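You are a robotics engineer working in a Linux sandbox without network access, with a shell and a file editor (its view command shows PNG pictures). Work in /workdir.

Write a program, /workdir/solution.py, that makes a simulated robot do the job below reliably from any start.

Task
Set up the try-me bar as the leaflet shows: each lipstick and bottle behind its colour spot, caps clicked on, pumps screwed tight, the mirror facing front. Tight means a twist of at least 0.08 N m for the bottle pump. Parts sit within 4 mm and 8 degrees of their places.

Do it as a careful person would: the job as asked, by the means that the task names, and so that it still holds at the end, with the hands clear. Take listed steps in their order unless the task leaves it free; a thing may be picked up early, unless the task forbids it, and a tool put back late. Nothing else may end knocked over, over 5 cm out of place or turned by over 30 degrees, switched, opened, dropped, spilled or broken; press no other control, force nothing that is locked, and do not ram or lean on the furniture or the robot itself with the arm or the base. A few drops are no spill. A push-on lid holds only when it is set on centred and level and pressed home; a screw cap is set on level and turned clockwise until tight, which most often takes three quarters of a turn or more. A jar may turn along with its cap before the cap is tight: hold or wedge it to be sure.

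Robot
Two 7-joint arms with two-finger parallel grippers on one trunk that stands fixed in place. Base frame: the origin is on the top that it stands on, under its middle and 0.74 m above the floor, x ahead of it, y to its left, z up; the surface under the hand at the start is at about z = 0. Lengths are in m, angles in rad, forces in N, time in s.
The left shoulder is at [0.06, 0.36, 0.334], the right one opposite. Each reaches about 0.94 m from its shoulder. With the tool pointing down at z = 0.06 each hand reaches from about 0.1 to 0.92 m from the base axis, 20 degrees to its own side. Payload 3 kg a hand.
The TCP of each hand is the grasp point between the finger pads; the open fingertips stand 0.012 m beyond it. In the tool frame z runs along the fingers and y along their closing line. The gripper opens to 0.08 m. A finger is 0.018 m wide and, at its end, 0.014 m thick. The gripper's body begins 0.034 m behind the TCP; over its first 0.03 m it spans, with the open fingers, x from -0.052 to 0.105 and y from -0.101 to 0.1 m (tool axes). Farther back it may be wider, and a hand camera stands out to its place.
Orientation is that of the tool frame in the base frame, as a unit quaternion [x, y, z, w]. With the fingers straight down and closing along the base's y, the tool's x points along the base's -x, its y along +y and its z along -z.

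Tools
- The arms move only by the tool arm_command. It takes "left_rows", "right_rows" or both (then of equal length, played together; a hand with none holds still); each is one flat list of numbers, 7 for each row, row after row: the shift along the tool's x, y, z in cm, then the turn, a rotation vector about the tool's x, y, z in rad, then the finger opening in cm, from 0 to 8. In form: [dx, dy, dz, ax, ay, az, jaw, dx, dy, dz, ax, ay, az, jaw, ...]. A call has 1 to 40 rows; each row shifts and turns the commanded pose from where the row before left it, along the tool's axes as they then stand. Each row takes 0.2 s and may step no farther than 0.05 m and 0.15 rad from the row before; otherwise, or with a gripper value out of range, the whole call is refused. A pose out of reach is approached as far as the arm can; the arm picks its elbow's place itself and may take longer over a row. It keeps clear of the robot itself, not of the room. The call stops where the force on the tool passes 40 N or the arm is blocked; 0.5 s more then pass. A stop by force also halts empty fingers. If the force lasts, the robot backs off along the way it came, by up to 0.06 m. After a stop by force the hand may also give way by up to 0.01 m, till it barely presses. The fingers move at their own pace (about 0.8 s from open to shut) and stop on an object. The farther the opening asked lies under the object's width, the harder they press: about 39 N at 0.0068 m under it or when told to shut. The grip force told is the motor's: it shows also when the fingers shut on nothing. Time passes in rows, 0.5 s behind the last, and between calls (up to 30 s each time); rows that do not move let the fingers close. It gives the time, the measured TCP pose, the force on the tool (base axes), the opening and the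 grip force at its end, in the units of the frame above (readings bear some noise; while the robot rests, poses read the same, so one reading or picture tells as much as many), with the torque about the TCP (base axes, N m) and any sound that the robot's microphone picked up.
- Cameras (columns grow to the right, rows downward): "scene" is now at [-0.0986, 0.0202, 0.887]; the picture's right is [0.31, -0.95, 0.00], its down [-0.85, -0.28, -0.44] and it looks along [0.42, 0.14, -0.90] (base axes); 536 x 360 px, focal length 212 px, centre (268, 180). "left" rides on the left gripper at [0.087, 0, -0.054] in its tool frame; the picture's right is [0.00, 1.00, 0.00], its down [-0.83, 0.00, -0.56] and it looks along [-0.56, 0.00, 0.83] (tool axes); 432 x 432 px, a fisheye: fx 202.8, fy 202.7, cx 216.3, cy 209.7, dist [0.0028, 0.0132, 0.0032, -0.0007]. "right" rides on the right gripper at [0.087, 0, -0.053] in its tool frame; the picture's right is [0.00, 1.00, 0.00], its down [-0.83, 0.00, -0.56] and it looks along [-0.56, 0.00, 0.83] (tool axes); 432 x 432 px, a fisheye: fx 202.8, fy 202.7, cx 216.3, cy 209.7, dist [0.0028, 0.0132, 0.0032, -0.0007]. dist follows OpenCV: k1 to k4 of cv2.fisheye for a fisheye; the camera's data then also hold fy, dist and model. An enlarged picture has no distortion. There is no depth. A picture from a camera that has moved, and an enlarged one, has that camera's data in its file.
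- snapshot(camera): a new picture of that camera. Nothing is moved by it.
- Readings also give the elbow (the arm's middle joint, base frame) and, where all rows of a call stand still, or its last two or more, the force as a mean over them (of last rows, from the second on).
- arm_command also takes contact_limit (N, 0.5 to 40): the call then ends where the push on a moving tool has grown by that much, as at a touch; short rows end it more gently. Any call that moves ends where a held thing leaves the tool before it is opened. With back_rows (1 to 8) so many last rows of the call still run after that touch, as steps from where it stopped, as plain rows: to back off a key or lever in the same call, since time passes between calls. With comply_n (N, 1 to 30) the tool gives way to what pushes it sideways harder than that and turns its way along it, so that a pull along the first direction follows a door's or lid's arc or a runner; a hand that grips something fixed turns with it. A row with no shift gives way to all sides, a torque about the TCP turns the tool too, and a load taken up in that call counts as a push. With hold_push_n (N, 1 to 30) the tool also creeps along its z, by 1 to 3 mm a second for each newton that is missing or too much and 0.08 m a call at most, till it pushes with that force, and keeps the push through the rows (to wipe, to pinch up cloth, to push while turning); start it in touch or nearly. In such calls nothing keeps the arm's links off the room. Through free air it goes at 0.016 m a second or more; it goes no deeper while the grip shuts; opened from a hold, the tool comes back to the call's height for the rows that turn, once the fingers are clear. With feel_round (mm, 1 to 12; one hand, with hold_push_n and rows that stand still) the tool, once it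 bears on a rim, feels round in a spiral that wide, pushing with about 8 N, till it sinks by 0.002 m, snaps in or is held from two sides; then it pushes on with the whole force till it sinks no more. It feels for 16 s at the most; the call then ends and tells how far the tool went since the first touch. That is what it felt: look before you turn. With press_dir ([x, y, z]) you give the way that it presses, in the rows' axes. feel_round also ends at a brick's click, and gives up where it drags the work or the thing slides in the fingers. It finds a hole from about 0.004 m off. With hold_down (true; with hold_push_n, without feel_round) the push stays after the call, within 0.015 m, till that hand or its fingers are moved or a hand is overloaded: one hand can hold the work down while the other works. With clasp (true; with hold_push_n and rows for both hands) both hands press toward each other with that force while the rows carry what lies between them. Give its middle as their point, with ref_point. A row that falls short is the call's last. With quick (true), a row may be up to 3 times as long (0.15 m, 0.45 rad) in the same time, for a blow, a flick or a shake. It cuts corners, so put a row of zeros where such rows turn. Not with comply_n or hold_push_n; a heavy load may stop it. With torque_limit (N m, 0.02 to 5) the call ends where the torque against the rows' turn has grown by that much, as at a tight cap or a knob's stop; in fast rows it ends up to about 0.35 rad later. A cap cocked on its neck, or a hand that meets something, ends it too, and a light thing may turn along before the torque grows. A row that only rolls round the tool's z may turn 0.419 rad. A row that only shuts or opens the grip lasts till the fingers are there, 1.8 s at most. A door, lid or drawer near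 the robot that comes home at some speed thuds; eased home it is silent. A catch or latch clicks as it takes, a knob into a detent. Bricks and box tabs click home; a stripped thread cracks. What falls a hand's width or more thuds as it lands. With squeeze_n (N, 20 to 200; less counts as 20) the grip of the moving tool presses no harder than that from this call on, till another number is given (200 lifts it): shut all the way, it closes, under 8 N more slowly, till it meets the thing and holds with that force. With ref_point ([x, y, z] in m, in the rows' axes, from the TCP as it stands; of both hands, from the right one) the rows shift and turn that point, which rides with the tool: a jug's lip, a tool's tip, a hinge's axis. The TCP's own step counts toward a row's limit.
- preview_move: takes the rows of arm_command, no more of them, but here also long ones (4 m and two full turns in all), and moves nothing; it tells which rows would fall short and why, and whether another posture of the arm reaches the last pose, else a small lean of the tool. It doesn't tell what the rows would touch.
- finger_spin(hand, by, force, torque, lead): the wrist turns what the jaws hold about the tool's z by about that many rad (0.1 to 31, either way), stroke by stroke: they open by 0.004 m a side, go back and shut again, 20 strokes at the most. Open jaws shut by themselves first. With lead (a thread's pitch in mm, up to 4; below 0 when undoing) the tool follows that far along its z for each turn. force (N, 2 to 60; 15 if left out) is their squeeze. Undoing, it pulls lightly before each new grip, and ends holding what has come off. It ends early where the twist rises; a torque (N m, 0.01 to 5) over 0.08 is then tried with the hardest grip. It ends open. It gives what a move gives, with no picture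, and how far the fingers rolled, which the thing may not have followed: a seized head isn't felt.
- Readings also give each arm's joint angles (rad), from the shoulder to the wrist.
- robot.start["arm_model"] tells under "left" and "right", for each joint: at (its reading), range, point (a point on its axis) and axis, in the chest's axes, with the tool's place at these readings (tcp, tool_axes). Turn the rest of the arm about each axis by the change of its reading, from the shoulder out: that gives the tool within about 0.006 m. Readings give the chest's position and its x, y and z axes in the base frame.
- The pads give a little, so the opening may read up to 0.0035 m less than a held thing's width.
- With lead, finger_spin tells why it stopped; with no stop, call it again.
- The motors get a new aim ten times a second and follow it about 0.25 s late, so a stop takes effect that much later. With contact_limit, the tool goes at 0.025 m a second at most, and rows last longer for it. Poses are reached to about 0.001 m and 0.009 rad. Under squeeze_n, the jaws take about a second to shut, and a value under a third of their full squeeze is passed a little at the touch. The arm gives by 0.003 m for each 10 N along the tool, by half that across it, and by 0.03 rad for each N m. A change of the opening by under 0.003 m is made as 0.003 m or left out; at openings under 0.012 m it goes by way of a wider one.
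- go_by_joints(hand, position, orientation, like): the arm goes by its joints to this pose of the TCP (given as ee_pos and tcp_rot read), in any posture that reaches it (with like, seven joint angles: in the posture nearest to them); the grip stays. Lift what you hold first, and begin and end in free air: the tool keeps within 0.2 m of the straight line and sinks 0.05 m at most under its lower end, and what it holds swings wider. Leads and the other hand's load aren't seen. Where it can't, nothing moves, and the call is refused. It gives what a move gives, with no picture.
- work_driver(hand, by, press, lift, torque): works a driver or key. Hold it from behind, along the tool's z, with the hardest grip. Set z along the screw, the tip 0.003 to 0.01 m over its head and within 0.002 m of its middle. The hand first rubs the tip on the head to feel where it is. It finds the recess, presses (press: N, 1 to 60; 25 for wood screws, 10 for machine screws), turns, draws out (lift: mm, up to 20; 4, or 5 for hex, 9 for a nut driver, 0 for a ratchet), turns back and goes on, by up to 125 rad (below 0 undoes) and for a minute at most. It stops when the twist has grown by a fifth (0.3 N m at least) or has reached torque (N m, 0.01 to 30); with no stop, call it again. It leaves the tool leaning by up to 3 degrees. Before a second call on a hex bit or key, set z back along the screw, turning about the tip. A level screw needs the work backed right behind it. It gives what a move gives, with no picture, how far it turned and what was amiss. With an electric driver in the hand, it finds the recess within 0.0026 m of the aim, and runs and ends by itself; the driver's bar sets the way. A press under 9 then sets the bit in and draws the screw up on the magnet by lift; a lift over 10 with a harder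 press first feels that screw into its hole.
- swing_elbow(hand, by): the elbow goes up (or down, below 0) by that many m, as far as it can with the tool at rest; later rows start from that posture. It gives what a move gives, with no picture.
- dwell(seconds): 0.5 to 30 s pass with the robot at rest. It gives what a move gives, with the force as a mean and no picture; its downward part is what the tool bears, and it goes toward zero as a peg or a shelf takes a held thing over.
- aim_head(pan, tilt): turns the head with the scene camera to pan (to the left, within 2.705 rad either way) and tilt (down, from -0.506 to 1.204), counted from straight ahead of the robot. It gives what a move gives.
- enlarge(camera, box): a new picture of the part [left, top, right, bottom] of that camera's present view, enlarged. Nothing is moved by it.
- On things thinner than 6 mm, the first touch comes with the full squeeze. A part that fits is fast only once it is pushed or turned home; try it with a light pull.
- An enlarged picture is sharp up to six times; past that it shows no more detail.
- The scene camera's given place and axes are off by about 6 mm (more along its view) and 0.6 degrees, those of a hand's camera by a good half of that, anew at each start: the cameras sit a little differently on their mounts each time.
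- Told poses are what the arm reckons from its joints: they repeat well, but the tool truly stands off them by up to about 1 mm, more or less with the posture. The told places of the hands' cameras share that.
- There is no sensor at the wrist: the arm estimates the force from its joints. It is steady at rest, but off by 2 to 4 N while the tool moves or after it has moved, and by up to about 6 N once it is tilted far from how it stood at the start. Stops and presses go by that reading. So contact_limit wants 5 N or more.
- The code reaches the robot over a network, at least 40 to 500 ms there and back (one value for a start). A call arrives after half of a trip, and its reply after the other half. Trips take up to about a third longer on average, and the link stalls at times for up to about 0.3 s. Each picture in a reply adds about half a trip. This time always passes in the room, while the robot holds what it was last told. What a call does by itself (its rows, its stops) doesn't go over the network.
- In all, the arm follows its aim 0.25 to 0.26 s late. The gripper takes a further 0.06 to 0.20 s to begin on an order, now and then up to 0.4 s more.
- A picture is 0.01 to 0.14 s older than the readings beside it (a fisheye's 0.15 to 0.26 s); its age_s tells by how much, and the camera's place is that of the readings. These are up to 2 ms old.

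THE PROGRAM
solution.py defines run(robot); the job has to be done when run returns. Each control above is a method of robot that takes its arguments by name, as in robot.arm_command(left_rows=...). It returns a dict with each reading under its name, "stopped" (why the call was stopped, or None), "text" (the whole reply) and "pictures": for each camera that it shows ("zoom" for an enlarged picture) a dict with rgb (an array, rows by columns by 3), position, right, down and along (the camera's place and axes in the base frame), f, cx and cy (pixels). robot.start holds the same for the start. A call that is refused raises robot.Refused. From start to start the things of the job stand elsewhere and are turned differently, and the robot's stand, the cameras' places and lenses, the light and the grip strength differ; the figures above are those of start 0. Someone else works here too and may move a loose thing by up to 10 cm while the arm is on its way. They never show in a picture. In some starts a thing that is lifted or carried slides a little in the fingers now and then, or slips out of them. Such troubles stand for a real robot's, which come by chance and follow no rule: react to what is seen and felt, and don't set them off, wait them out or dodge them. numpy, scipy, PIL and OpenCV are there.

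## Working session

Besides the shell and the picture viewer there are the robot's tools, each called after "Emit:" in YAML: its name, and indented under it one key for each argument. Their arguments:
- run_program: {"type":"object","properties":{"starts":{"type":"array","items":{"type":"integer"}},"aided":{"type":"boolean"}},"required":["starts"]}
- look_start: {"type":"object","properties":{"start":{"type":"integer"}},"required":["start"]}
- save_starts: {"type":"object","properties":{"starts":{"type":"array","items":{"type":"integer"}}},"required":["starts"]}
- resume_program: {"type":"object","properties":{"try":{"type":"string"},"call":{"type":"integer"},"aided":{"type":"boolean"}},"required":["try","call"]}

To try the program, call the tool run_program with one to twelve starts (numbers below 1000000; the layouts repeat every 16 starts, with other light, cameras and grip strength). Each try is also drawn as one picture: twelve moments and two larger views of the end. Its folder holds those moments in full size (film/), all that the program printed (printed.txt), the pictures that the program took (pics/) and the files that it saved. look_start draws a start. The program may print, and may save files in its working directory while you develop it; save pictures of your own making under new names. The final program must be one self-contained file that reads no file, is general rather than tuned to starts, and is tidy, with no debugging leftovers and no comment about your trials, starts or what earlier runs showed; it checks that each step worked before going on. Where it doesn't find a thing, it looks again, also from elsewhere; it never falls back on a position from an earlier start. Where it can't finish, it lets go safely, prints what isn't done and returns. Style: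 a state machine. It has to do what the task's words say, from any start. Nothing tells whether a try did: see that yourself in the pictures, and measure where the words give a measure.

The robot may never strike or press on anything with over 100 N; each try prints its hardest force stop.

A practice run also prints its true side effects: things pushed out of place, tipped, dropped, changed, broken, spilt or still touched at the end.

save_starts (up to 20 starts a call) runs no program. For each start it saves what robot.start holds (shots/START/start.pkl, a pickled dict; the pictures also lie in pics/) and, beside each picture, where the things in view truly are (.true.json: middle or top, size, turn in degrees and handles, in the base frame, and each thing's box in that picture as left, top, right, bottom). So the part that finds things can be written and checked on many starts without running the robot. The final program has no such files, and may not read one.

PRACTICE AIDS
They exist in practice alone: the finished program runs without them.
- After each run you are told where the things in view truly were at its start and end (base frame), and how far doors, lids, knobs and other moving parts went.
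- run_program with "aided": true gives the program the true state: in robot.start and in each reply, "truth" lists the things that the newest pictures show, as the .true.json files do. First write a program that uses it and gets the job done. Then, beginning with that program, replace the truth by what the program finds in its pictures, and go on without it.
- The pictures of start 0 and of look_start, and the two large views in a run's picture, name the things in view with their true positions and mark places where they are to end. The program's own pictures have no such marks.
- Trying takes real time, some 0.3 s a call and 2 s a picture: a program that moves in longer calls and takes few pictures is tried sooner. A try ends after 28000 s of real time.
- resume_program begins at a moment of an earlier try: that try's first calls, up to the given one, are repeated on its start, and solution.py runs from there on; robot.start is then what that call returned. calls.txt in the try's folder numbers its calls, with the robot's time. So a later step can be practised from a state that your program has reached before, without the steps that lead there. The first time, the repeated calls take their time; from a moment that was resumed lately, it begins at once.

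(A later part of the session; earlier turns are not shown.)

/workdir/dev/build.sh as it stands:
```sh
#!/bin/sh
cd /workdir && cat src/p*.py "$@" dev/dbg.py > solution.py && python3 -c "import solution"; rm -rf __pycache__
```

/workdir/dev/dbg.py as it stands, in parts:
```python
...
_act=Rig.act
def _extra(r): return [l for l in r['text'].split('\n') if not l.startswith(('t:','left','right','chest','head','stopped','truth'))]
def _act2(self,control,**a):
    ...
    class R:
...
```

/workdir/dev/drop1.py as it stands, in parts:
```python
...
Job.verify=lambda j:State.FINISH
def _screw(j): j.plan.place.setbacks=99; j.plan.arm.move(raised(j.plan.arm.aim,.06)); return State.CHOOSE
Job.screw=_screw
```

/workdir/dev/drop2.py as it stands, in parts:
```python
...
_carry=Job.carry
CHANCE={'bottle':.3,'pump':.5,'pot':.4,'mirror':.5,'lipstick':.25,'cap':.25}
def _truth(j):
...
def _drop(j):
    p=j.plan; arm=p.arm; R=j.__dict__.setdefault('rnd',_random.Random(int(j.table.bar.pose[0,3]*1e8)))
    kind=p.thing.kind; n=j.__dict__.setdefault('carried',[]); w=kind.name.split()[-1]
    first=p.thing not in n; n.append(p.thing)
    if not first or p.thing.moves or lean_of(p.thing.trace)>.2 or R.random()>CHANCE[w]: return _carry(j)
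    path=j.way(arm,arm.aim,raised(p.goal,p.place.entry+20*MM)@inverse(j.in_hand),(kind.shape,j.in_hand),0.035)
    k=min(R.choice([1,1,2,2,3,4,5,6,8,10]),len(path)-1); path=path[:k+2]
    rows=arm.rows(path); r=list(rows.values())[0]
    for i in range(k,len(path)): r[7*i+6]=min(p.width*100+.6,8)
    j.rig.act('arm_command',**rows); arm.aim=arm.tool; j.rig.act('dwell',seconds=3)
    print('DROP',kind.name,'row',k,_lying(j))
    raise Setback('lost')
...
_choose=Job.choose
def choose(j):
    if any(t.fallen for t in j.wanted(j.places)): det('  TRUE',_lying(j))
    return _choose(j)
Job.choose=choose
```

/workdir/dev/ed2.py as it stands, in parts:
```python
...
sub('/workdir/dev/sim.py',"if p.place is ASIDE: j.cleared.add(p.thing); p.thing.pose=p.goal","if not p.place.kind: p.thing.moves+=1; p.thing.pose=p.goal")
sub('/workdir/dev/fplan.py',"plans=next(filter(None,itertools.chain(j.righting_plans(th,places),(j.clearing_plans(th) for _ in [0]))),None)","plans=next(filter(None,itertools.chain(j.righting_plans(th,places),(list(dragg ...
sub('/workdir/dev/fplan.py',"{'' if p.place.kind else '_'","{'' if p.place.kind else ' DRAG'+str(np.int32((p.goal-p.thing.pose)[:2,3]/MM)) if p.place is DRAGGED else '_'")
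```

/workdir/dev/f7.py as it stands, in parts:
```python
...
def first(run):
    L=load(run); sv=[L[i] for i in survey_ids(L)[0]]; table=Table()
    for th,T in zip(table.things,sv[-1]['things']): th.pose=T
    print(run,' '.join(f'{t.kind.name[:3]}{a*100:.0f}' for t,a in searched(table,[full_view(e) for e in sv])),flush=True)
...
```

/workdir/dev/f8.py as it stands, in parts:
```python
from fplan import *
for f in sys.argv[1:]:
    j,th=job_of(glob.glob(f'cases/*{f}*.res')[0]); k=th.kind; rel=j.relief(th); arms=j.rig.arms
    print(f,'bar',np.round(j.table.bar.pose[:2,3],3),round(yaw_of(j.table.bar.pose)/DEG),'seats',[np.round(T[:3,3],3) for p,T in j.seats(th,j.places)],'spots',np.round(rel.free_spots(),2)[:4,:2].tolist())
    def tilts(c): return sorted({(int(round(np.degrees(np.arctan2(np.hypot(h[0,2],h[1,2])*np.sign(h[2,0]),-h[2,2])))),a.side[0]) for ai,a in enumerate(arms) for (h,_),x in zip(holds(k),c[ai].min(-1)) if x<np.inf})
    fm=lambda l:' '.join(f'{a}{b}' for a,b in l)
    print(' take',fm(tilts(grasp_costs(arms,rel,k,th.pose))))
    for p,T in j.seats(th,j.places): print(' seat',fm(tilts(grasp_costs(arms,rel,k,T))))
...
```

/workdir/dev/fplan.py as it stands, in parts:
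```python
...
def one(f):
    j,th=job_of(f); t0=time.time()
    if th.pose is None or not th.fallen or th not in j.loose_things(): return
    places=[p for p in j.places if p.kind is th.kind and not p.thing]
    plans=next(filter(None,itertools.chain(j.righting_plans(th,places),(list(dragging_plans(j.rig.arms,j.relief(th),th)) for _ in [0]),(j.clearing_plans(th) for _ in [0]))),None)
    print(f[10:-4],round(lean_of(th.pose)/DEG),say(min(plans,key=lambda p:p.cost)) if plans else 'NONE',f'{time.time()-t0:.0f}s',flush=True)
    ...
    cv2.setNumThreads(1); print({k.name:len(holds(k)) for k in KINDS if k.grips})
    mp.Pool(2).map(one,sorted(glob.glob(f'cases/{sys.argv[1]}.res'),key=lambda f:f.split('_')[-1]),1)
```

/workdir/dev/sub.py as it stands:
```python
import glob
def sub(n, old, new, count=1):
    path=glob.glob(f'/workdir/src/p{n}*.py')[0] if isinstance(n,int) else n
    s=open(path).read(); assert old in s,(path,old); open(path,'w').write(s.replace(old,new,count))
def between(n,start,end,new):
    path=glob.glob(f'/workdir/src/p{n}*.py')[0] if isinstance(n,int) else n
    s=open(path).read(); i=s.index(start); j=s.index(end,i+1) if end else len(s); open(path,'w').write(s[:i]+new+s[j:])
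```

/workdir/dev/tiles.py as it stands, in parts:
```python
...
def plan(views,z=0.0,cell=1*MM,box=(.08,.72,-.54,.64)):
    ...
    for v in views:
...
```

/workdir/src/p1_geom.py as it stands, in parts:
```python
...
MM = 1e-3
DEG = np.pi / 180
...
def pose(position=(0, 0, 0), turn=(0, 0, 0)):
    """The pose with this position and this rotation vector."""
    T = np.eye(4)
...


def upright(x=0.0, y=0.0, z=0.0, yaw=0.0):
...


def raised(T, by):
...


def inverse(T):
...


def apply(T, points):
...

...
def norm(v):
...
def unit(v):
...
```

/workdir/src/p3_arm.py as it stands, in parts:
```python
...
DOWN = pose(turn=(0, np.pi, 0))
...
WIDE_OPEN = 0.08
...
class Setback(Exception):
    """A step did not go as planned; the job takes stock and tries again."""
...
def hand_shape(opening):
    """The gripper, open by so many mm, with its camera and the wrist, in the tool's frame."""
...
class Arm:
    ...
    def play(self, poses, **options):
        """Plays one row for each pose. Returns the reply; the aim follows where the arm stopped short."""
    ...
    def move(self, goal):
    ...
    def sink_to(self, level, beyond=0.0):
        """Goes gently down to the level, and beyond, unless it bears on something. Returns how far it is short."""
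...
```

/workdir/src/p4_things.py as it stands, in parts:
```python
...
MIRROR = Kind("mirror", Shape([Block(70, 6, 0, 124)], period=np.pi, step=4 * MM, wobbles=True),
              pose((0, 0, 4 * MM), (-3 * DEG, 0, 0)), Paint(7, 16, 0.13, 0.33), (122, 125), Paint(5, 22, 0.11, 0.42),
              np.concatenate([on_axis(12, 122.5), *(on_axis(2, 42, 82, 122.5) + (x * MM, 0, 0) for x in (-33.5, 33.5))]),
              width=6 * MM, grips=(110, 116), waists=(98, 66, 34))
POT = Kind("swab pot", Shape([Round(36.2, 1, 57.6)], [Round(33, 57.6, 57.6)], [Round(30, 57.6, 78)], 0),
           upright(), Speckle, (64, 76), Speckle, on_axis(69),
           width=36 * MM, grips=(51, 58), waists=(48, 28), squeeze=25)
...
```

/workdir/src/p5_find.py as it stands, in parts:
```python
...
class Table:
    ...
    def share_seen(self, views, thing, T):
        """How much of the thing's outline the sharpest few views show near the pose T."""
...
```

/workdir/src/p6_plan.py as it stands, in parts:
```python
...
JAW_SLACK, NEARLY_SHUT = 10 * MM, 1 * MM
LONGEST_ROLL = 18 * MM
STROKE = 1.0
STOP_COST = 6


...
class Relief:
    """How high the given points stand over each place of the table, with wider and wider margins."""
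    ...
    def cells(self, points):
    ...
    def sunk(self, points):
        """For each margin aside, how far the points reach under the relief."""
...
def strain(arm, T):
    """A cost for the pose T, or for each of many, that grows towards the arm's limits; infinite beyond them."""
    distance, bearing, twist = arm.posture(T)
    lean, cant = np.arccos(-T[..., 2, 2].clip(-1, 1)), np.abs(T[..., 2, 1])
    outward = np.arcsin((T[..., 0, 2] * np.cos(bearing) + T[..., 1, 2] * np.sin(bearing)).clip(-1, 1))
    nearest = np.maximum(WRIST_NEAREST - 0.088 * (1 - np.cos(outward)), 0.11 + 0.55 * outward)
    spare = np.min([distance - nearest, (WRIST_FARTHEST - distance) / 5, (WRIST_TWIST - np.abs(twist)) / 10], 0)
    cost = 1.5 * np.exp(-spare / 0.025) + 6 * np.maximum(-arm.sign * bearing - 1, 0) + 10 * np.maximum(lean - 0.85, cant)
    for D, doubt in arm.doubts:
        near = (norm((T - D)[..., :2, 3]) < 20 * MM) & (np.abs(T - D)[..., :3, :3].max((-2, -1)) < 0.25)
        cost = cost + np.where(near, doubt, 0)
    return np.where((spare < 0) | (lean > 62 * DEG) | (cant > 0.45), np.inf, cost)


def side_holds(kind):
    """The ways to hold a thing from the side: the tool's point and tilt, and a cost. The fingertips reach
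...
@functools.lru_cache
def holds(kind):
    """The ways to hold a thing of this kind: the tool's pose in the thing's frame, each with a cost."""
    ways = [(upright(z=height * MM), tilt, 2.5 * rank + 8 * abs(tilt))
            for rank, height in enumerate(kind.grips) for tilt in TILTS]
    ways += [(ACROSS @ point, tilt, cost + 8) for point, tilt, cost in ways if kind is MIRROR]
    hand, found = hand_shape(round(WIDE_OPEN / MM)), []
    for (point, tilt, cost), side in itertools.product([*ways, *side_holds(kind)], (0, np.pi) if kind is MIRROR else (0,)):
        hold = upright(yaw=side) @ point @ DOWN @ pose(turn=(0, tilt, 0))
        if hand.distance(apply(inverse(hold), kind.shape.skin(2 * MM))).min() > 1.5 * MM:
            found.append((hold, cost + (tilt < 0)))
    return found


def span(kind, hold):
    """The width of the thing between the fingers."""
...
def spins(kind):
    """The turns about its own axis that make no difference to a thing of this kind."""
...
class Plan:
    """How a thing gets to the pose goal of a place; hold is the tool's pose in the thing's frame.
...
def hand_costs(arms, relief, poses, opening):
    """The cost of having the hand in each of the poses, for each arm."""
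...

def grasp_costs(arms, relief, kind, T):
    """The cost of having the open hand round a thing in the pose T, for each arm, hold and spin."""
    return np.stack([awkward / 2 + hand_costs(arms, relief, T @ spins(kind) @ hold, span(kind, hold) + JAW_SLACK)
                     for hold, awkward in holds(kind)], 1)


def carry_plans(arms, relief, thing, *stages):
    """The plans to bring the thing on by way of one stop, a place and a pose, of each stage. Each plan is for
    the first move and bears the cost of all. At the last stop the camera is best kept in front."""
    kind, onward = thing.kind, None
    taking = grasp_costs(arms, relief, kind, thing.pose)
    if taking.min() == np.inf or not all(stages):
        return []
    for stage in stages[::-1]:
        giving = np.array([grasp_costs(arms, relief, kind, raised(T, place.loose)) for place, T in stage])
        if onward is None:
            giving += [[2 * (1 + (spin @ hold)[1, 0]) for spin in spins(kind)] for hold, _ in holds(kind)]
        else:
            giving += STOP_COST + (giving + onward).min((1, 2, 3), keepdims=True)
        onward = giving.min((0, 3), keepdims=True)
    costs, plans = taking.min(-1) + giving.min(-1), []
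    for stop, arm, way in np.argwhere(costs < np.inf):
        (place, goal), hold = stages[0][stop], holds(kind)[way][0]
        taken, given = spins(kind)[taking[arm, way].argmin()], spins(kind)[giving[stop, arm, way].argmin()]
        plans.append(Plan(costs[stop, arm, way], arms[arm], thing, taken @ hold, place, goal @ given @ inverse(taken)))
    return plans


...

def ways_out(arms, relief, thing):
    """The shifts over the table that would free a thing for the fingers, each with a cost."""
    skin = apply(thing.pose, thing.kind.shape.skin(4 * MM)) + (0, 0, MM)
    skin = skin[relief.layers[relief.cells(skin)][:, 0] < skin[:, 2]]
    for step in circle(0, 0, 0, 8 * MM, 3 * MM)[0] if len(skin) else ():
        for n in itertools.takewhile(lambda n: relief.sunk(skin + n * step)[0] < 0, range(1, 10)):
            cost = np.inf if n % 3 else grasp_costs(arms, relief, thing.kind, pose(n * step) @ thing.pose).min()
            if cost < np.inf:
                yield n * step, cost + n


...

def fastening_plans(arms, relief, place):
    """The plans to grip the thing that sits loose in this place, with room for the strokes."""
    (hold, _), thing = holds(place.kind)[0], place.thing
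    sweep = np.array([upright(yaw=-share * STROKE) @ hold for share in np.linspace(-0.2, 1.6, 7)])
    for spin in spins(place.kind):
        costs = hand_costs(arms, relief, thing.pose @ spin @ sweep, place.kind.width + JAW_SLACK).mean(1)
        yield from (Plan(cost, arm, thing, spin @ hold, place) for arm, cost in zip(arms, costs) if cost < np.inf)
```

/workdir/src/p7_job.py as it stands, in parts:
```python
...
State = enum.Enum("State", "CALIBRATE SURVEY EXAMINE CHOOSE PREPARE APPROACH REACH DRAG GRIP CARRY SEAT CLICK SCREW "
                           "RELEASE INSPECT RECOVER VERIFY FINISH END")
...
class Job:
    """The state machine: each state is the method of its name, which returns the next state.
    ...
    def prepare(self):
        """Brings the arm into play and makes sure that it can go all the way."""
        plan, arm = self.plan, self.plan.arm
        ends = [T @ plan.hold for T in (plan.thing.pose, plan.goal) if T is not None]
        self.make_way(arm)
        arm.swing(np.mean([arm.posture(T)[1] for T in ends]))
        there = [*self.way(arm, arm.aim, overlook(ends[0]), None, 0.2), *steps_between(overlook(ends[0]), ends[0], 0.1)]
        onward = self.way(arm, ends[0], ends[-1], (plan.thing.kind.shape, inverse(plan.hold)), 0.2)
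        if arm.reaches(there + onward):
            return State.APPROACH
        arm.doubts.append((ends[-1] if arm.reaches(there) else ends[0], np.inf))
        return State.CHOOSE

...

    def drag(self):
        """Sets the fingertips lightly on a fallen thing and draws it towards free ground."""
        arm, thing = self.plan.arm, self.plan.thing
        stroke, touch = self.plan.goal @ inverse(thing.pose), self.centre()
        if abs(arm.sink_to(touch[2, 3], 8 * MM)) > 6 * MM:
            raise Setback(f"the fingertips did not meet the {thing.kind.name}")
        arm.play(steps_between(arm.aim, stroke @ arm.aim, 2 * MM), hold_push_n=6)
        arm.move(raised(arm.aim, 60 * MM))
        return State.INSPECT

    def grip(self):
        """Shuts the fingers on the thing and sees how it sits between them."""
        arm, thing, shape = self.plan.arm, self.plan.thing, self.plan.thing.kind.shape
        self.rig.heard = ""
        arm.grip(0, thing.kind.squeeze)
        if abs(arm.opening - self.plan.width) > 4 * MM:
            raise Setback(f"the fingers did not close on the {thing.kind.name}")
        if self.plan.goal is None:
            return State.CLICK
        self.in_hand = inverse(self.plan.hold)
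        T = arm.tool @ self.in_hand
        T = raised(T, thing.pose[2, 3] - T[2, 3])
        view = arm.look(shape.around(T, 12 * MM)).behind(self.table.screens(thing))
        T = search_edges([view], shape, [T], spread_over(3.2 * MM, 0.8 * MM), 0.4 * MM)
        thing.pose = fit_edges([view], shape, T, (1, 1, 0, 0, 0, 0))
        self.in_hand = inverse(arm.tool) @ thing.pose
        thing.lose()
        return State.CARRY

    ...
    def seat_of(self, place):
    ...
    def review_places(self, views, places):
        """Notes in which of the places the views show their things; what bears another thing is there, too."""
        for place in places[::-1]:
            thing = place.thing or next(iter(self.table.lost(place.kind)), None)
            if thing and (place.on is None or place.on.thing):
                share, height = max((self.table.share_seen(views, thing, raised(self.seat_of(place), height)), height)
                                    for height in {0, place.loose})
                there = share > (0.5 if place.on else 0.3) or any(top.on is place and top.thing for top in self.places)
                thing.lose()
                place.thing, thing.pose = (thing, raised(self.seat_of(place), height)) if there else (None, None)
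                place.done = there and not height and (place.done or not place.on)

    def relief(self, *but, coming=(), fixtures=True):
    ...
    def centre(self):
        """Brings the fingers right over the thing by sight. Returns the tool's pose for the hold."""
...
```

```bash
cd /workdir; sed -i "s/'chest','head','stopped','truth'/'chest','head','stopped','truth','stops so'/" dev/dbg.py; grep -v "^    t=.*\(by\|lead\|{}\|squeeze\)" runs/023_start16/detail.txt | sed "s/\['stops so far: .'\]//" | grep -v "TRUE\|close#\|grip#" | cut -c1-170 | awk '/== t=1735/{f=1} f' | awk '/lipstick->|mirror->|pot->/{s=1} /pump->|cap->|PRINT|survey/{s=0} !s' | grep -v "seen#.*\(lipstick\|bottle\|mirror\|pot\)" | head -120
```

```text
== t=1735.2 pump->pump of the buff bottle right cost 27.6 h12 tilt-50 w25 at [ 544. -242.] cpu 0.9 FALLEN 94 lean 44/50 to [418. 144.  72.]
    joints [ 1.9  0.8 -2.1  2.   0.6  1.6 -0.5]
    t=1771.8 r {'contact': 6} p=[ 550.3 -252.6   17.9] F=[-1.5, 3.3, 2.5] o=34.5/0.1  
      true-nominal (cam,y,up) [1.5 0.1 0.1] tilt 1 nominal tilt 0.2
  load#115 [ 2.  -0.5  1.7][ 0. -0.  0.]
  bar#116 share 0.68 [ 0.6  0.3 -0.8][-1.1  0.  -1. ]
    t=1793.0 r {'contact': 6} p=[413.6 146.1 101.9] F=[2.2, 3.1, -0.2] o=24.6/42.3  
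    t=1801.2 r {'contact': 6} p=[412.9 145.3  91.2] F=[1.8, 2.2, 0.3] o=24.6/42.5 TOUCH 
  short -0.5
  seen#117 pump 0.31
  seen#117 pump 0.72
== t=1804.3 cap->aside right cost 61.8 h40 tilt-0 w20 at [249. -26.] cpu 19.7
    joints [ 2.8  0.9 -2.1  2.   0.8  1.7 -0.6]
    t=1854.9 r {'contact': 6} p=[249.3 -24.7  38.2] F=[-1.0, 0.5, 1.7] o=30.6/0.1  
      true-nominal (cam,y,up) [-1.2  0.1  0.2] tilt 0 nominal tilt 0.1
  load#121 [-0.8  0.4  0. ][ 0. -0.  0.]
    t=1870.5 r {'contact': 6} p=[ 547.9 -231.4   58. ] F=[-0.2, 1.1, 1.0] o=20.0/24.0  
    t=1871.5 r {'contact': 9} p=[ 547.9 -231.5   58.1] F=[-0.1, 1.1, 1.0] o=20.0/23.7  
    t=1876.8 r {'contact': 6} p=[ 547.5 -231.6   40.1] F=[-0.2, 1.1, 1.4] o=20.0/23.2 TOUCH 
  short 0.2
== t=1879.8 pump->bed right cost 56.5 h12 tilt-74 w25 at [228. -50.] cpu 3.4 FALLEN 93 lean 19/16 to [ 272. -246.   13.]
    t=1909.1 r {'contact': 6} p=[239.8 -49.   16.5] F=[-2.7, -0.5, 1.5] o=35.0/0.1  
  MOVED lipstick cap [ 0.55 -0.23  0.02] tilt 0 from  seen at seat/measure_load 126
      true-nominal (cam,y,up) [-0.1  0.3 -0.2] tilt 90 nominal tilt 90.0
  load#126 [0.4 0.5 0.1][-0.  0.  0.]
    t=1923.0 r {'contact': 6} p=[ 285.3 -245.6   33. ] F=[-1.9, 0.3, 1.2] o=24.4/42.3  
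    t=1927.2 r {'contact': 6} p=[ 285.2 -245.7   17.2] F=[-1.1, 0.4, 1.3] o=24.4/42.2 TOUCH 
  short -0.0
  round#127+4 pump lead [ 268 -246   12] like 0.59 at [ 269.3 -241.6   13.3] lean 92 axis [ 1.   -0.02 -0.04] cpu 5
== t=1963.0 pump->pump of the pecan bottle left cost 27.1 h12 tilt-50 w25 at [ 274. -242.] cpu 0.5 FALLEN 92 lean 42/50 to [413.  78.  72.]
  PREVIEW left hand would fall short: row 18, 19 (row 18: the arm would meet the robot's body; short by 0.006 m and 0.0 rad; no clear posture reaches the last pose from h
  UNREACHABLE left [ 0.37 -1.02  1.98] rows 19
== t=1976.1 pump->pump of the pecan bottle right cost 27.5 h12 tilt-50 w25 at [ 274. -242.] cpu 0.5 FALLEN 92 lean 42/50 to [413.  78.  72.]
    t=2006.0 r {'contact': 6} p=[ 286.2 -242.7   19.5] F=[-4.7, -0.8, 3.3] o=35.4/0.0  
      true-nominal (cam,y,up) [0.8 0.8 0.3] tilt 1 nominal tilt 0.3
  load#134 [-0.5 -1.1  0.6][0. 0. 0.]
  bar#135 share 0.80 [-0.  -0.9  0. ][-0.8  0.  -0.7]
    t=2026.2 r {'contact': 6} p=[414.5  72.5  99.7] F=[-1.9, 3.8, 2.8] o=24.4/42.9  
    t=2030.3 r {'contact': 6} p=[413.7  72.4  95.2] F=[-2.6, 4.1, 2.4] o=24.4/41.6 TOUCH 
    t=2031.9 r {'contact': 9} p=[413.8  72.4  95.2] F=[-2.5, 4.2, 3.2] o=24.4/42.3 TOUCH 
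  short 5.6
    t=2039.1 r {'contact': 6} p=[413.3  71.4  95.2] F=[-2.2, 4.1, 2.0] o=24.4/42.0 TOUCH 
    t=2040.8 r {'contact': 9} p=[413.5  71.9  95.1] F=[-2.9, 4.5, 2.3] o=24.4/41.8 TOUCH 
  short 5.5
    t=2045.2 r {'contact': 6} p=[413.   73.6  90.5] F=[-1.6, 4.1, 2.7] o=24.4/42.0 TOUCH 
  short 0.9
  seen#136 pump 0.33
  seen#136 pump 0.74
== t=2048.2 pump->pump of the buff bottle left cost 6.1 h14 tilt-0 w25 at [418. 144.] cpu 0.2
    t=2082.5 l {'contact': 6} p=[418.1 145.2  91.5] F=[0.2, 1.0, 1.9] o=35.2/0.1  
  seen#139 pump 0.81
  seen#139 pump 0.49
== t=2224.4 pump->pump of the pecan bottle left cost 6.1 h14 tilt-0 w25 at [413.  78.] cpu 0.1
    t=2251.6 l {'contact': 6} p=[413.6  79.4  91.9] F=[-1.4, -1.0, 2.6] o=34.7/0.1  
  seen#142 pump 0.83
  seen#142 pump 0.37
== t=2756.3 cap->cap of the plum lipstick right cost 6.3 h32 tilt-0 w20 at [ 548. -232.] cpu 9.1
    joints [ 2.8  0.7 -2.1  2.   0.6  1.5 -0.5]
PRINT reach: the cap is not where it should be
  seen#193 bar 0.89
  seen#193 pump 0.65
  seen#193 pump 0.49
  seen#193 pump 0.65
  seen#193 pump 0.52
survey t=2881.2 wall 0.736 bar[369  35] lea[495 124] pec[412  78] buf[418 144] rub[349 136] cor[343  70] pet[338   5] plu[333 -60] pum LOST pum[418 144] pum[412  78] mir[
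== t=2881.2 cap->cap of the plum lipstick right cost 6.4 h32 tilt-0 w20 at [ 609. -227.] cpu 9.0
    t=2923.1 r {'contact': 6} p=[ 609.5 -226.2   30.6] F=[-1.1, 0.3, 1.5] o=30.1/0.1  
      true-nominal (cam,y,up) [-0.1 -0.3  0.9] tilt 0 nominal tilt 0.5
  load#197 [0.6 0.3 0. ][ 0.  0. -0.]
  bar#198 share 0.71 [1.2 0.6 0. ][0.  0.  3.1]
    t=2940.4 r {'contact': 6} p=[332.7 -58.5 102.3] F=[-0.7, 0.0, 2.0] o=20.7/24.4  
    t=2944.3 r {'contact': 6} p=[332.7 -59.8  98.5] F=[-0.8, 1.4, 1.5] o=20.7/24.2 TOUCH 
    t=2947.4 r {'contact': 9} p=[333.2 -59.4  85. ] F=[-1.5, 0.8, 2.8] o=20.7/24.1 TOUCH 
  short 1.5
    t=2949.1 r {'contact': 14} p=[332.9 -59.1  83.7] F=[-0.6, -0.7, 3.3] o=20.7/23.8 TOUCH ['heard: snap', 'stops so far: 3']
  seen#199 cap 0.81
== t=2952.3 cap->cap of the coral lipstick left cost 7.0 h32 tilt-0 w20 at [215.  54.] cpu 5.6
    t=2995.1 l {'contact': 6} p=[214.4  55.5  30.3] F=[-0.4, -0.1, 2.4] o=29.9/0.1  
      true-nominal (cam,y,up) [ 0.4 -0.6  0.9] tilt 0 nominal tilt 0.2
  load#203 [0.5 0.4 0. ][-0.  0.  0.]
  bar#204 share 0.82 [0.8 0.9 0. ][-0.   0.  -0.4]
    t=3014.0 l {'contact': 6} p=[344.3  71.6 102.7] F=[-0.7, -1.4, 2.1] o=20.7/24.2  
    t=3020.5 l {'contact': 6} p=[343.8  72.2  85.1] F=[-0.9, -0.4, 3.1] o=20.7/24.1 TOUCH 
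  short 1.2
    t=3022.2 l {'contact': 14} p=[344.1  71.8  84.2] F=[-1.6, -0.1, 2.1] o=20.7/24.6 TOUCH ['heard: snap', 'stops so far: 3']
  seen#205 cap 0.86
== t=3025.3 cap->cap of the petal lipstick left cost 7.2 h32 tilt-0 w20 at [248. 109.] cpu 3.1
    t=3051.8 l {'contact': 6} p=[247.8 110.2  30.8] F=[0.3, -1.2, 1.7] o=30.6/0.2  
      true-nominal (cam,y,up) [-0.6  0.2  0.8] tilt 0 nominal tilt 0.3
  load#209 [ 1.1 -0.4 -0. ][-0. -0.  0.]
  bar#210 share 0.75 [0.6 0.7 0. ][0.  0.  2.1]
    t=3068.8 l {'contact': 6} p=[337.9   6.  102.8] F=[-0.4, 0.4, -0.1] o=20.2/23.9  
    t=3077.3 l {'contact': 6} p=[338.7   6.5  84.8] F=[-1.0, 0.4, 3.0] o=20.2/23.9 TOUCH 
  short 1.4
    t=3079.1 l {'contact': 14} p=[338.7   6.2  83.8] F=[-1.6, -0.8, 1.3] o=20.2/23.6 TOUCH ['heard: snap', 'stops so far: 3']
  seen#211 cap 0.87
== t=3082.2 cap->cap of the ruby lipstick left cost 7.8 h32 tilt-0 w20 at [186. -32.] cpu 0.9
    t=3105.1 l {'contact': 6} p=[186.1 -30.8  30.7] F=[0.4, 0.5, 1.7] o=30.4/0.1  
      true-nominal (cam,y,up) [ 0.2 -0.   0.6] tilt 1 nominal tilt 0.1
  load#215 [-0.2  0.3 -0. ][-0.  0.  0.]
  bar#216 share 0.74 [-0.3  0.4  0. ][ 0.  -0.   2.1]
    t=3123.1 l {'contact': 6} p=[350.1 136.9 102.6] F=[-0.7, 0.4, 0.4] o=20.2/24.3  
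    t=3131.9 l {'contact': 6} p=[350.2 137.1  85.2] F=[-0.1, -0.9, 3.5] o=20.2/24.6 TOUCH 
  short 1.2
    t=3133.6 l {'contact': 14} p=[350.4 136.8  84.2] F=[0.2, 0.0, 1.0] o=20.2/24.5 TOUCH ['heard: snap', 'stops so far: 3']
  seen#217 cap 0.83
  seen#220 bar 0.92
  seen#220 cap 0.79
  seen#220 cap 0.71
  seen#220 cap 0.78
  seen#220 cap 0.83
  seen#220 pump 0.68
  seen#220 pump 0.68
  seen#220 pump 0.64
  seen#220 pump 0.57
PRINT verify: the pump of the pecan bottle is no longer in its place
  seen#232 bar 0.88
  seen#232 cap 0.75
  seen#232 cap 0.74
  seen#232 cap 0.74
```

```bash
cd /workdir/dev; cat > ed3.py <<'EOF'
from sub import *
between(6,'def ways_out(','def fastening_plans','''def roll_track(kind):
    """The track of a fingertip that rolls a lying thing on: how far ahead of its middle it is, and how high.
    A round thing rolls under the tip; a square one is tipped over its front edge."""
    if kind.shape.period == 0:
        return np.linspace(-1, 1, 14) * LONGEST_ROLL, np.full(14, kind.width)
    angles = np.linspace(-17, 55, 14) * DEG
    return kind.width * (0.5 + 1.045 * np.sin(angles)), kind.width * 1.045 * np.cos(angles)


def roll_cost(arms, relief, thing, way):
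    """The cost of rolling a lying thing this way till the fingers can take it; infinite if it is blocked first."""
    skin = apply(thing.pose, thing.kind.shape.skin(4 * MM)) + (0, 0, MM)
    skin = skin[relief.layers[relief.cells(skin)][:, 0] < skin[:, 2]]
    for distance in np.arange(8, 100, 8) * MM:
        if not len(skin) or relief.sunk(skin + distance * way)[0] > 0:
            break
        cost = grasp_costs(arms, relief, thing, pose(distance * way) @ thing.pose).min()
        if cost < np.inf:
            return distance / (4 * MM)
    return np.inf


def rolling_plans(arms, relief, thing):
    """The plans to roll a lying thing towards free ground under the shut fingertips."""
    kind, T, hand = thing.kind, thing.pose, hand_shape(round(NEARLY_SHUT / MM)).skin(4 * MM)
    own, tips = Relief(apply(T, kind.shape.skin(1.5 * MM))), hand[hand[:, 2] > 0]
    for way in np.outer((1, -1), unit(np.cross(T[:3, 2], (0, 0, 1)))):
        cost = roll_cost(arms, relief, thing, way)
        for turn in spins(POT) @ DOWN if cost < np.inf else ():
            ahead = roll_track(kind)[0][0] - (apply(turn, tips) @ way).min()
            touch = pose(apply(T, kind.shape.solids[0].middle) + ahead * way) @ turn
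            touch, stroke = raised(touch, own.sunk(apply(touch, tips))[0]), pose(np.ptp(roll_track(kind)[0]) * way)
            costs = cost + hand_costs(arms, relief, np.array([touch, stroke @ touch]), NEARLY_SHUT).sum(1)
            yield from (Plan(total + 8 * abs(np.prod(way @ turn[:3, :2])), arm, thing, inverse(T) @ touch, ROLLED, stroke @ T)
                        for arm, total in zip(arms, costs) if total < np.inf)


''')
import re
for n in (6,7):
    p=glob.glob(f'/workdir/src/p{n}*.py')[0]; s=open(p).read(); open(p,'w').write(s.replace('DRAGGED','ROLLED').replace('dragging_plans','rolling_plans').replace('DRAG','ROLL'))
for p in ('dbg.py','fplan.py'):
    s=open(p).read(); open(p,'w').write(s.replace('DRAGGED','ROLLED').replace('dragging_plans','rolling_plans').replace("'drag'","'roll'"))
sub(6,"LONGEST_ROLL = 18 * MM","LONGEST_ROLL = 15 * MM")
sub(6,'''def holds(kind):
    """The ways to hold a thing of this kind: the tool's pose in the thing's frame, each with a cost."""
    ways = [(upright(z=height * MM), tilt, 2.5 * rank + 8 * abs(tilt))''','''def holds(kind, fallen=False):
    """The ways to hold a thing of this kind: the tool's pose in the thing's frame, each with a cost."""
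    ways = [(upright(z=height * MM), tilt, rank + 1.5 * rank ** 2 + 8 * abs(tilt))''')
sub(6,'''    hand, found = hand_shape(round(WIDE_OPEN / MM)), []
    for (point, tilt, cost), side in itertools.product([*ways, *side_holds(kind)], (0, np.pi) if kind is MIRROR else (0,)):''','''    ways += side_holds(kind) if fallen else []
    hand, found = hand_shape(round(WIDE_OPEN / MM)), []
    for (point, tilt, cost), side in itertools.product(ways, (0, np.pi) if kind is MIRROR else (0,)):''')
sub(6,'''def grasp_costs(arms, relief, kind, T):
    """The cost of having the open hand round a thing in the pose T, for each arm, hold and spin."""
    return np.stack([awkward / 2 + hand_costs(arms, relief, T @ spins(kind) @ hold, span(kind, hold) + JAW_SLACK)
                     for hold, awkward in holds(kind)], 1)''','''def grasp_costs(arms, relief, thing, T):
    """The cost of having the open hand round the thing in the pose T, for each arm, hold and spin."""
    kind = thing.kind
    return np.stack([awkward / 2 + hand_costs(arms, relief, T @ spins(kind) @ hold, span(kind, hold) + JAW_SLACK)
                     for hold, awkward in holds(kind, thing.fallen)], 1)''')
sub(6,'''    kind, onward = thing.kind, None
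    taking = grasp_costs(arms, relief, kind, thing.pose)''','''    kind, ways, onward = thing.kind, [hold for hold, _ in holds(thing.kind, thing.fallen)], None
    taking = grasp_costs(arms, relief, thing, thing.pose)''')
sub(6,"grasp_costs(arms, relief, kind, raised(T, place.loose))","grasp_costs(arms, relief, thing, raised(T, place.loose))")
sub(6,"for spin in spins(kind)] for hold, _ in holds(kind)]","for spin in spins(kind)] for hold in ways]")
sub(6,"stages[0][stop], holds(kind)[way][0]","stages[0][stop], ways[way]")
sub(6,'''    cost = 1.5 * np.exp(-spare / 0.025) + 6 * np.maximum(-arm.sign * bearing - 1, 0) + 10 * np.maximum(lean - 0.85, cant)
    for D, doubt in arm.doubts:
        near = (norm((T - D)[..., :2, 3]) < 20 * MM) & (np.abs(T - D)[..., :3, :3].max((-2, -1)) < 0.25)
        cost = cost + np.where(near, doubt, 0)
    return np.where((spare < 0) | (lean > 62 * DEG) | (cant > 0.45), np.inf, cost)
''','''    across = (-arm.sign * bearing - 1 + 1.2 * (lean - 0.5).clip(0)).clip(0)
    cost = 1.5 * np.exp(-spare / 0.025) + (6 + 30 * (lean - 0.5).clip(0)) * across + 10 * np.maximum(lean - 0.85, cant)
    for D, doubt in arm.doubts:
        cost += doubt * np.exp(-(((T - D)[..., :3, :] / (0.7, 0.7, 0.7, 40 * MM)) ** 2).sum((-2, -1)))
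    return np.where((spare < 0) | (lean > 62 * DEG) | (cant > 0.45) | (cost > 0.7 * OUT_OF_REACH), np.inf, cost)
''')
sub(6,"STOP_COST = 6\n","STOP_COST, OUT_OF_REACH = 6, 60\n")
sub(7,"else ends[0], np.inf))","else ends[0], OUT_OF_REACH))")
between(7,'    def drag(self):','    def grip(self)','''    def roll(self):
        """Sets the fingertips lightly on a lying thing and rolls it towards free ground."""
        arm, thing = self.plan.arm, self.plan.thing
        way, (ahead, height) = unit((self.plan.goal - thing.pose)[:3, 3]), roll_track(thing.kind)
        if abs(arm.sink_to(self.centre()[2, 3], 8 * MM)) > 6 * MM:
            raise Setback(f"the fingertips did not meet the {thing.kind.name}")
        track = np.outer(ahead - ahead[0], way) + np.outer(height - height[0] - MM, (0, 0, 1))
        arm.play([pose(shift) @ arm.aim for shift in track], contact_limit=15)
        arm.move(raised(arm.aim, 60 * MM))
        return State.INSPECT

''')
sub(7,'''                share, height = max((self.table.share_seen(views, thing, raised(self.seat_of(place), height)), height)
                                    for height in {0, place.loose})
                there = share >''','''                shares = {height: self.table.share_seen(views, thing, raised(self.seat_of(place), height))
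                          for height in {0, place.loose}}
                height = 0 if shares[0] + (0.2 if place.done else -0.2) > shares[place.loose] else place.loose
                there = max(shares.values()) >''')
sub(7,"(0.5 if place.on else 0.3) or any(top.on is place and top.thing for top in self.places)\n","(0.5 if place.on else 0.3)\n                there |= any(top.on is place and top.thing for top in self.places)\n")
sub('f8.py',"grasp_costs(arms,rel,k,","grasp_costs(arms,rel,th,",9)
EOF
python3 ed3.py; python3 - <<'EOF'
import re
s=open('/workdir/dev/fplan.py').read()
s=s.replace("sorted(glob.glob(f'cases/{sys.argv[1]}.res'),","sorted([f for a in sys.argv[1:] for f in glob.glob(f'cases/*{a}*.res')],")
open('/workdir/dev/fplan.py','w').write(s)
EOF
time python3 fplan.py 17_206 18_223 18_243 17_137 24_116 30_170 19_111 16_046 20_123 24_120 24_052 17_052 16_072 16_091 24_096 20_068; python3 f6.py > /dev/null
```

```text
{'pecan bottle': 18, 'buff bottle': 18, 'ruby lipstick': 6, 'coral lipstick': 6, 'petal lipstick': 6, 'plum lipstick': 6, 'pump': 18, 'mirror': 46, 'swab pot': 12, 'cap': 12}
18_223_cap 92 cap DRAG[ 11 -27]R6 lean0/0 h19 w20 1s
17_206_cap 91 cap DRAG[ 3 29]L14 lean0/0 h20 w20 1s
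17_137_lipstick 90 rub*L76 lean0/0 h41 w20 1s
24_116_lipstick 90 plu DRAG[20  8]R10 lean0/0 h18 w20 1s
30_170_lipstick 90 rub DRAG[11 19]L17 lean0/0 h18 w20 1s
18_243_cap 90 cap*L63 lean0/0 h32 w20 3s
16_046_pot 91 swa DRAG[ 16 -25]R8 lean0/0 h29 w36 1s
20_123_pot 90 swa DRAG[28  8]L22 lean0/0 h29 w36 1s
24_120_pot 90 swa DRAG[  1 -29]R10 lean0/0 h29 w36 0s
24_052_pump 93 pum DRAG[-26 -14]L12 lean0/0 h8 w25 1s
17_052_pump 180 pum DRAG[ -2 -29]R5 lean0/0 h-60 w25 1s
16_072_pump 93 pum DRAG[ -1 -29]R4 lean0/0 h8 w25 1s
16_091_pump 93 pum DRAG[  5 -29]R42 lean0/0 h9 w25 1s
24_096_pump 92 pum DRAG[-9 28]R14 lean0/0 h9 w25 0s
20_068_pump 86 pum DRAG[-28  10]R11 lean0/0 h12 w25 1s
19_111_mirror 90 mir DRAG[-6  0]L3 lean0/0 h62 w6 7s
real	0m12.581s
user	0m22.395s
sys	0m0.493s
```

View /workdir/v/a.png

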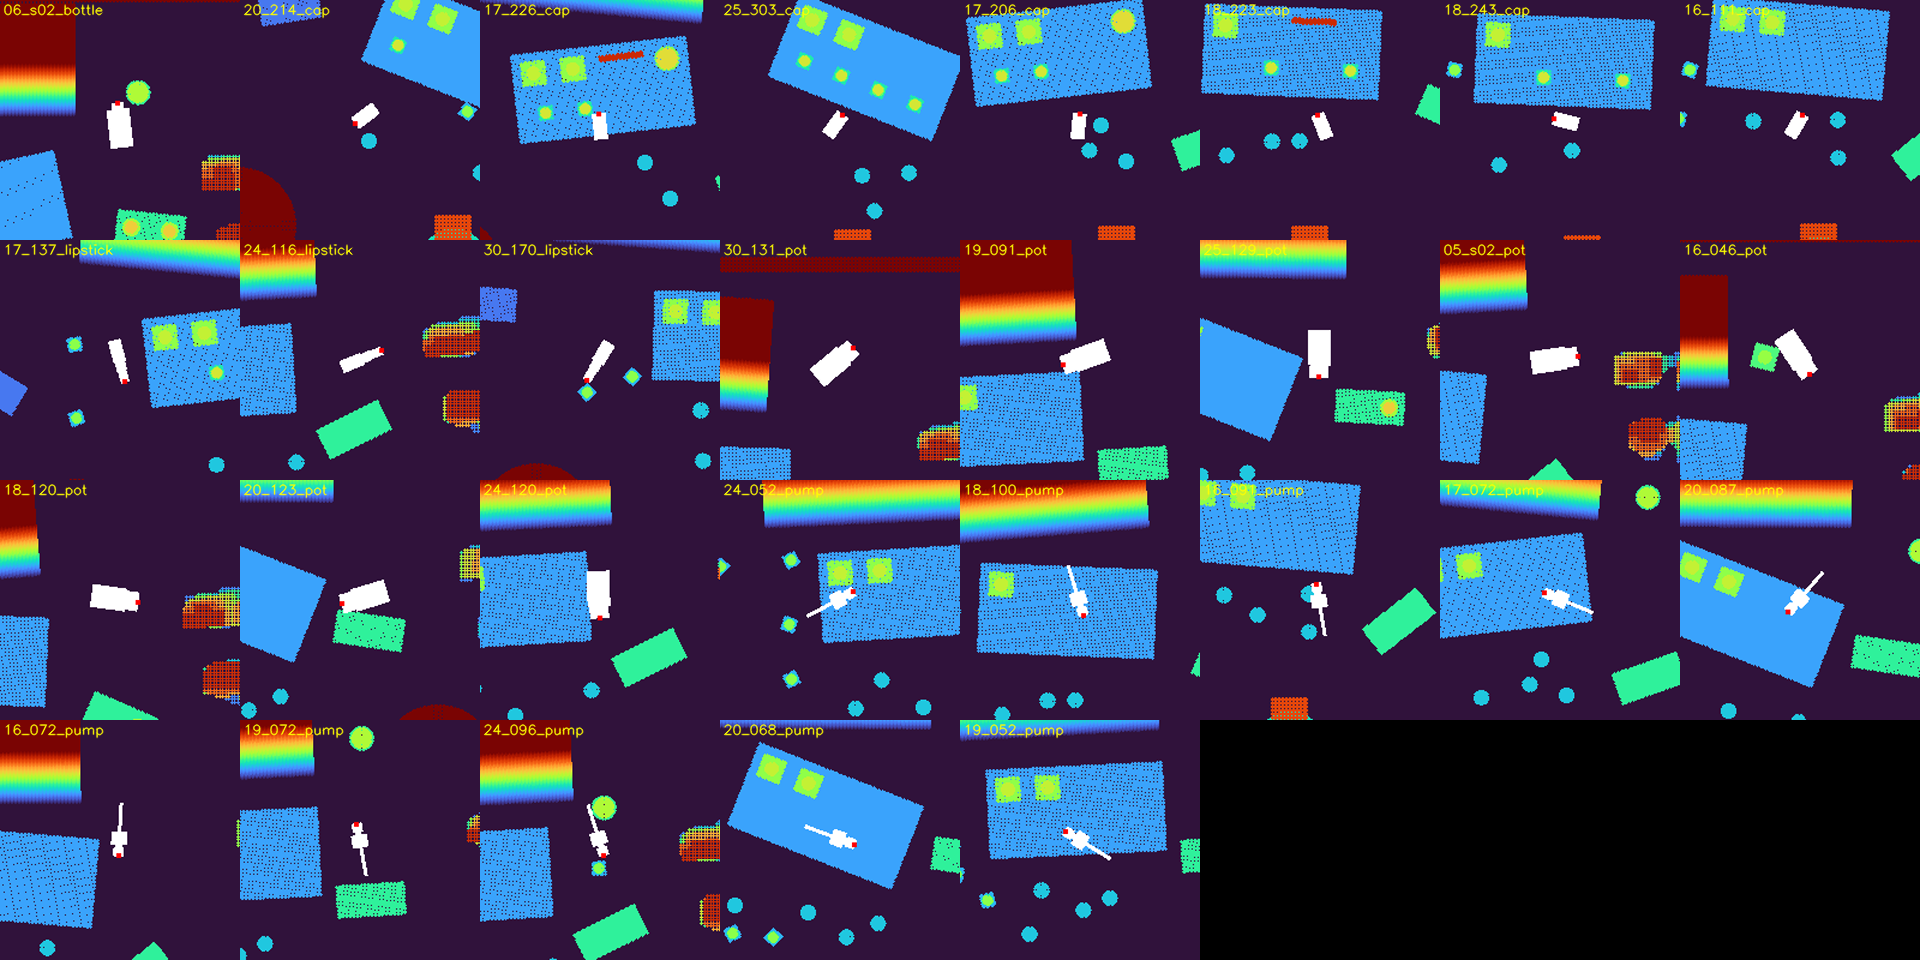

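```bash
cd /workdir/dev; python3 - <<'EOF'
from sub import *
sub(7,"            yield list(rolling_plans(arms, self.relief(thing), thing))\n","            yield [] if thing.kind is MIRROR else list(rolling_plans(arms, self.relief(thing), thing))\n")
sub('drop2.py',"or R.random()>CHANCE[w]: return _carry(j)\n","or R.random()>CHANCE[w] or j.__dict__.get('drops',0)>=4 or j.rig.readings['t']>2800: return _carry(j)\n    j.drops=j.__dict__.get('drops',0)+1\n")
sub('drop2.py',"CHANCE={'bottle':.3,'pump':.5,'pot':.4,'mirror':.5,'lipstick':.25,'cap':.25}","CHANCE={'bottle':.3,'pump':.25,'pot':.3,'mirror':.4,'lipstick':.3,'cap':.4}")
sub('drop2.py',"    return _choose(j)\n","    return _choose(j) if j.rig.readings['t']<3600 else State.FINISH\n")
open('drop2.py','a').write('''def _screw(j): j.plan.place.setbacks=99; j.plan.arm.move(raised(j.plan.arm.aim,.06)); return State.CHOOSE
Job.screw=_screw
''')
EOF
./build.sh dev/drop2.py
```

```text
(no output)
```

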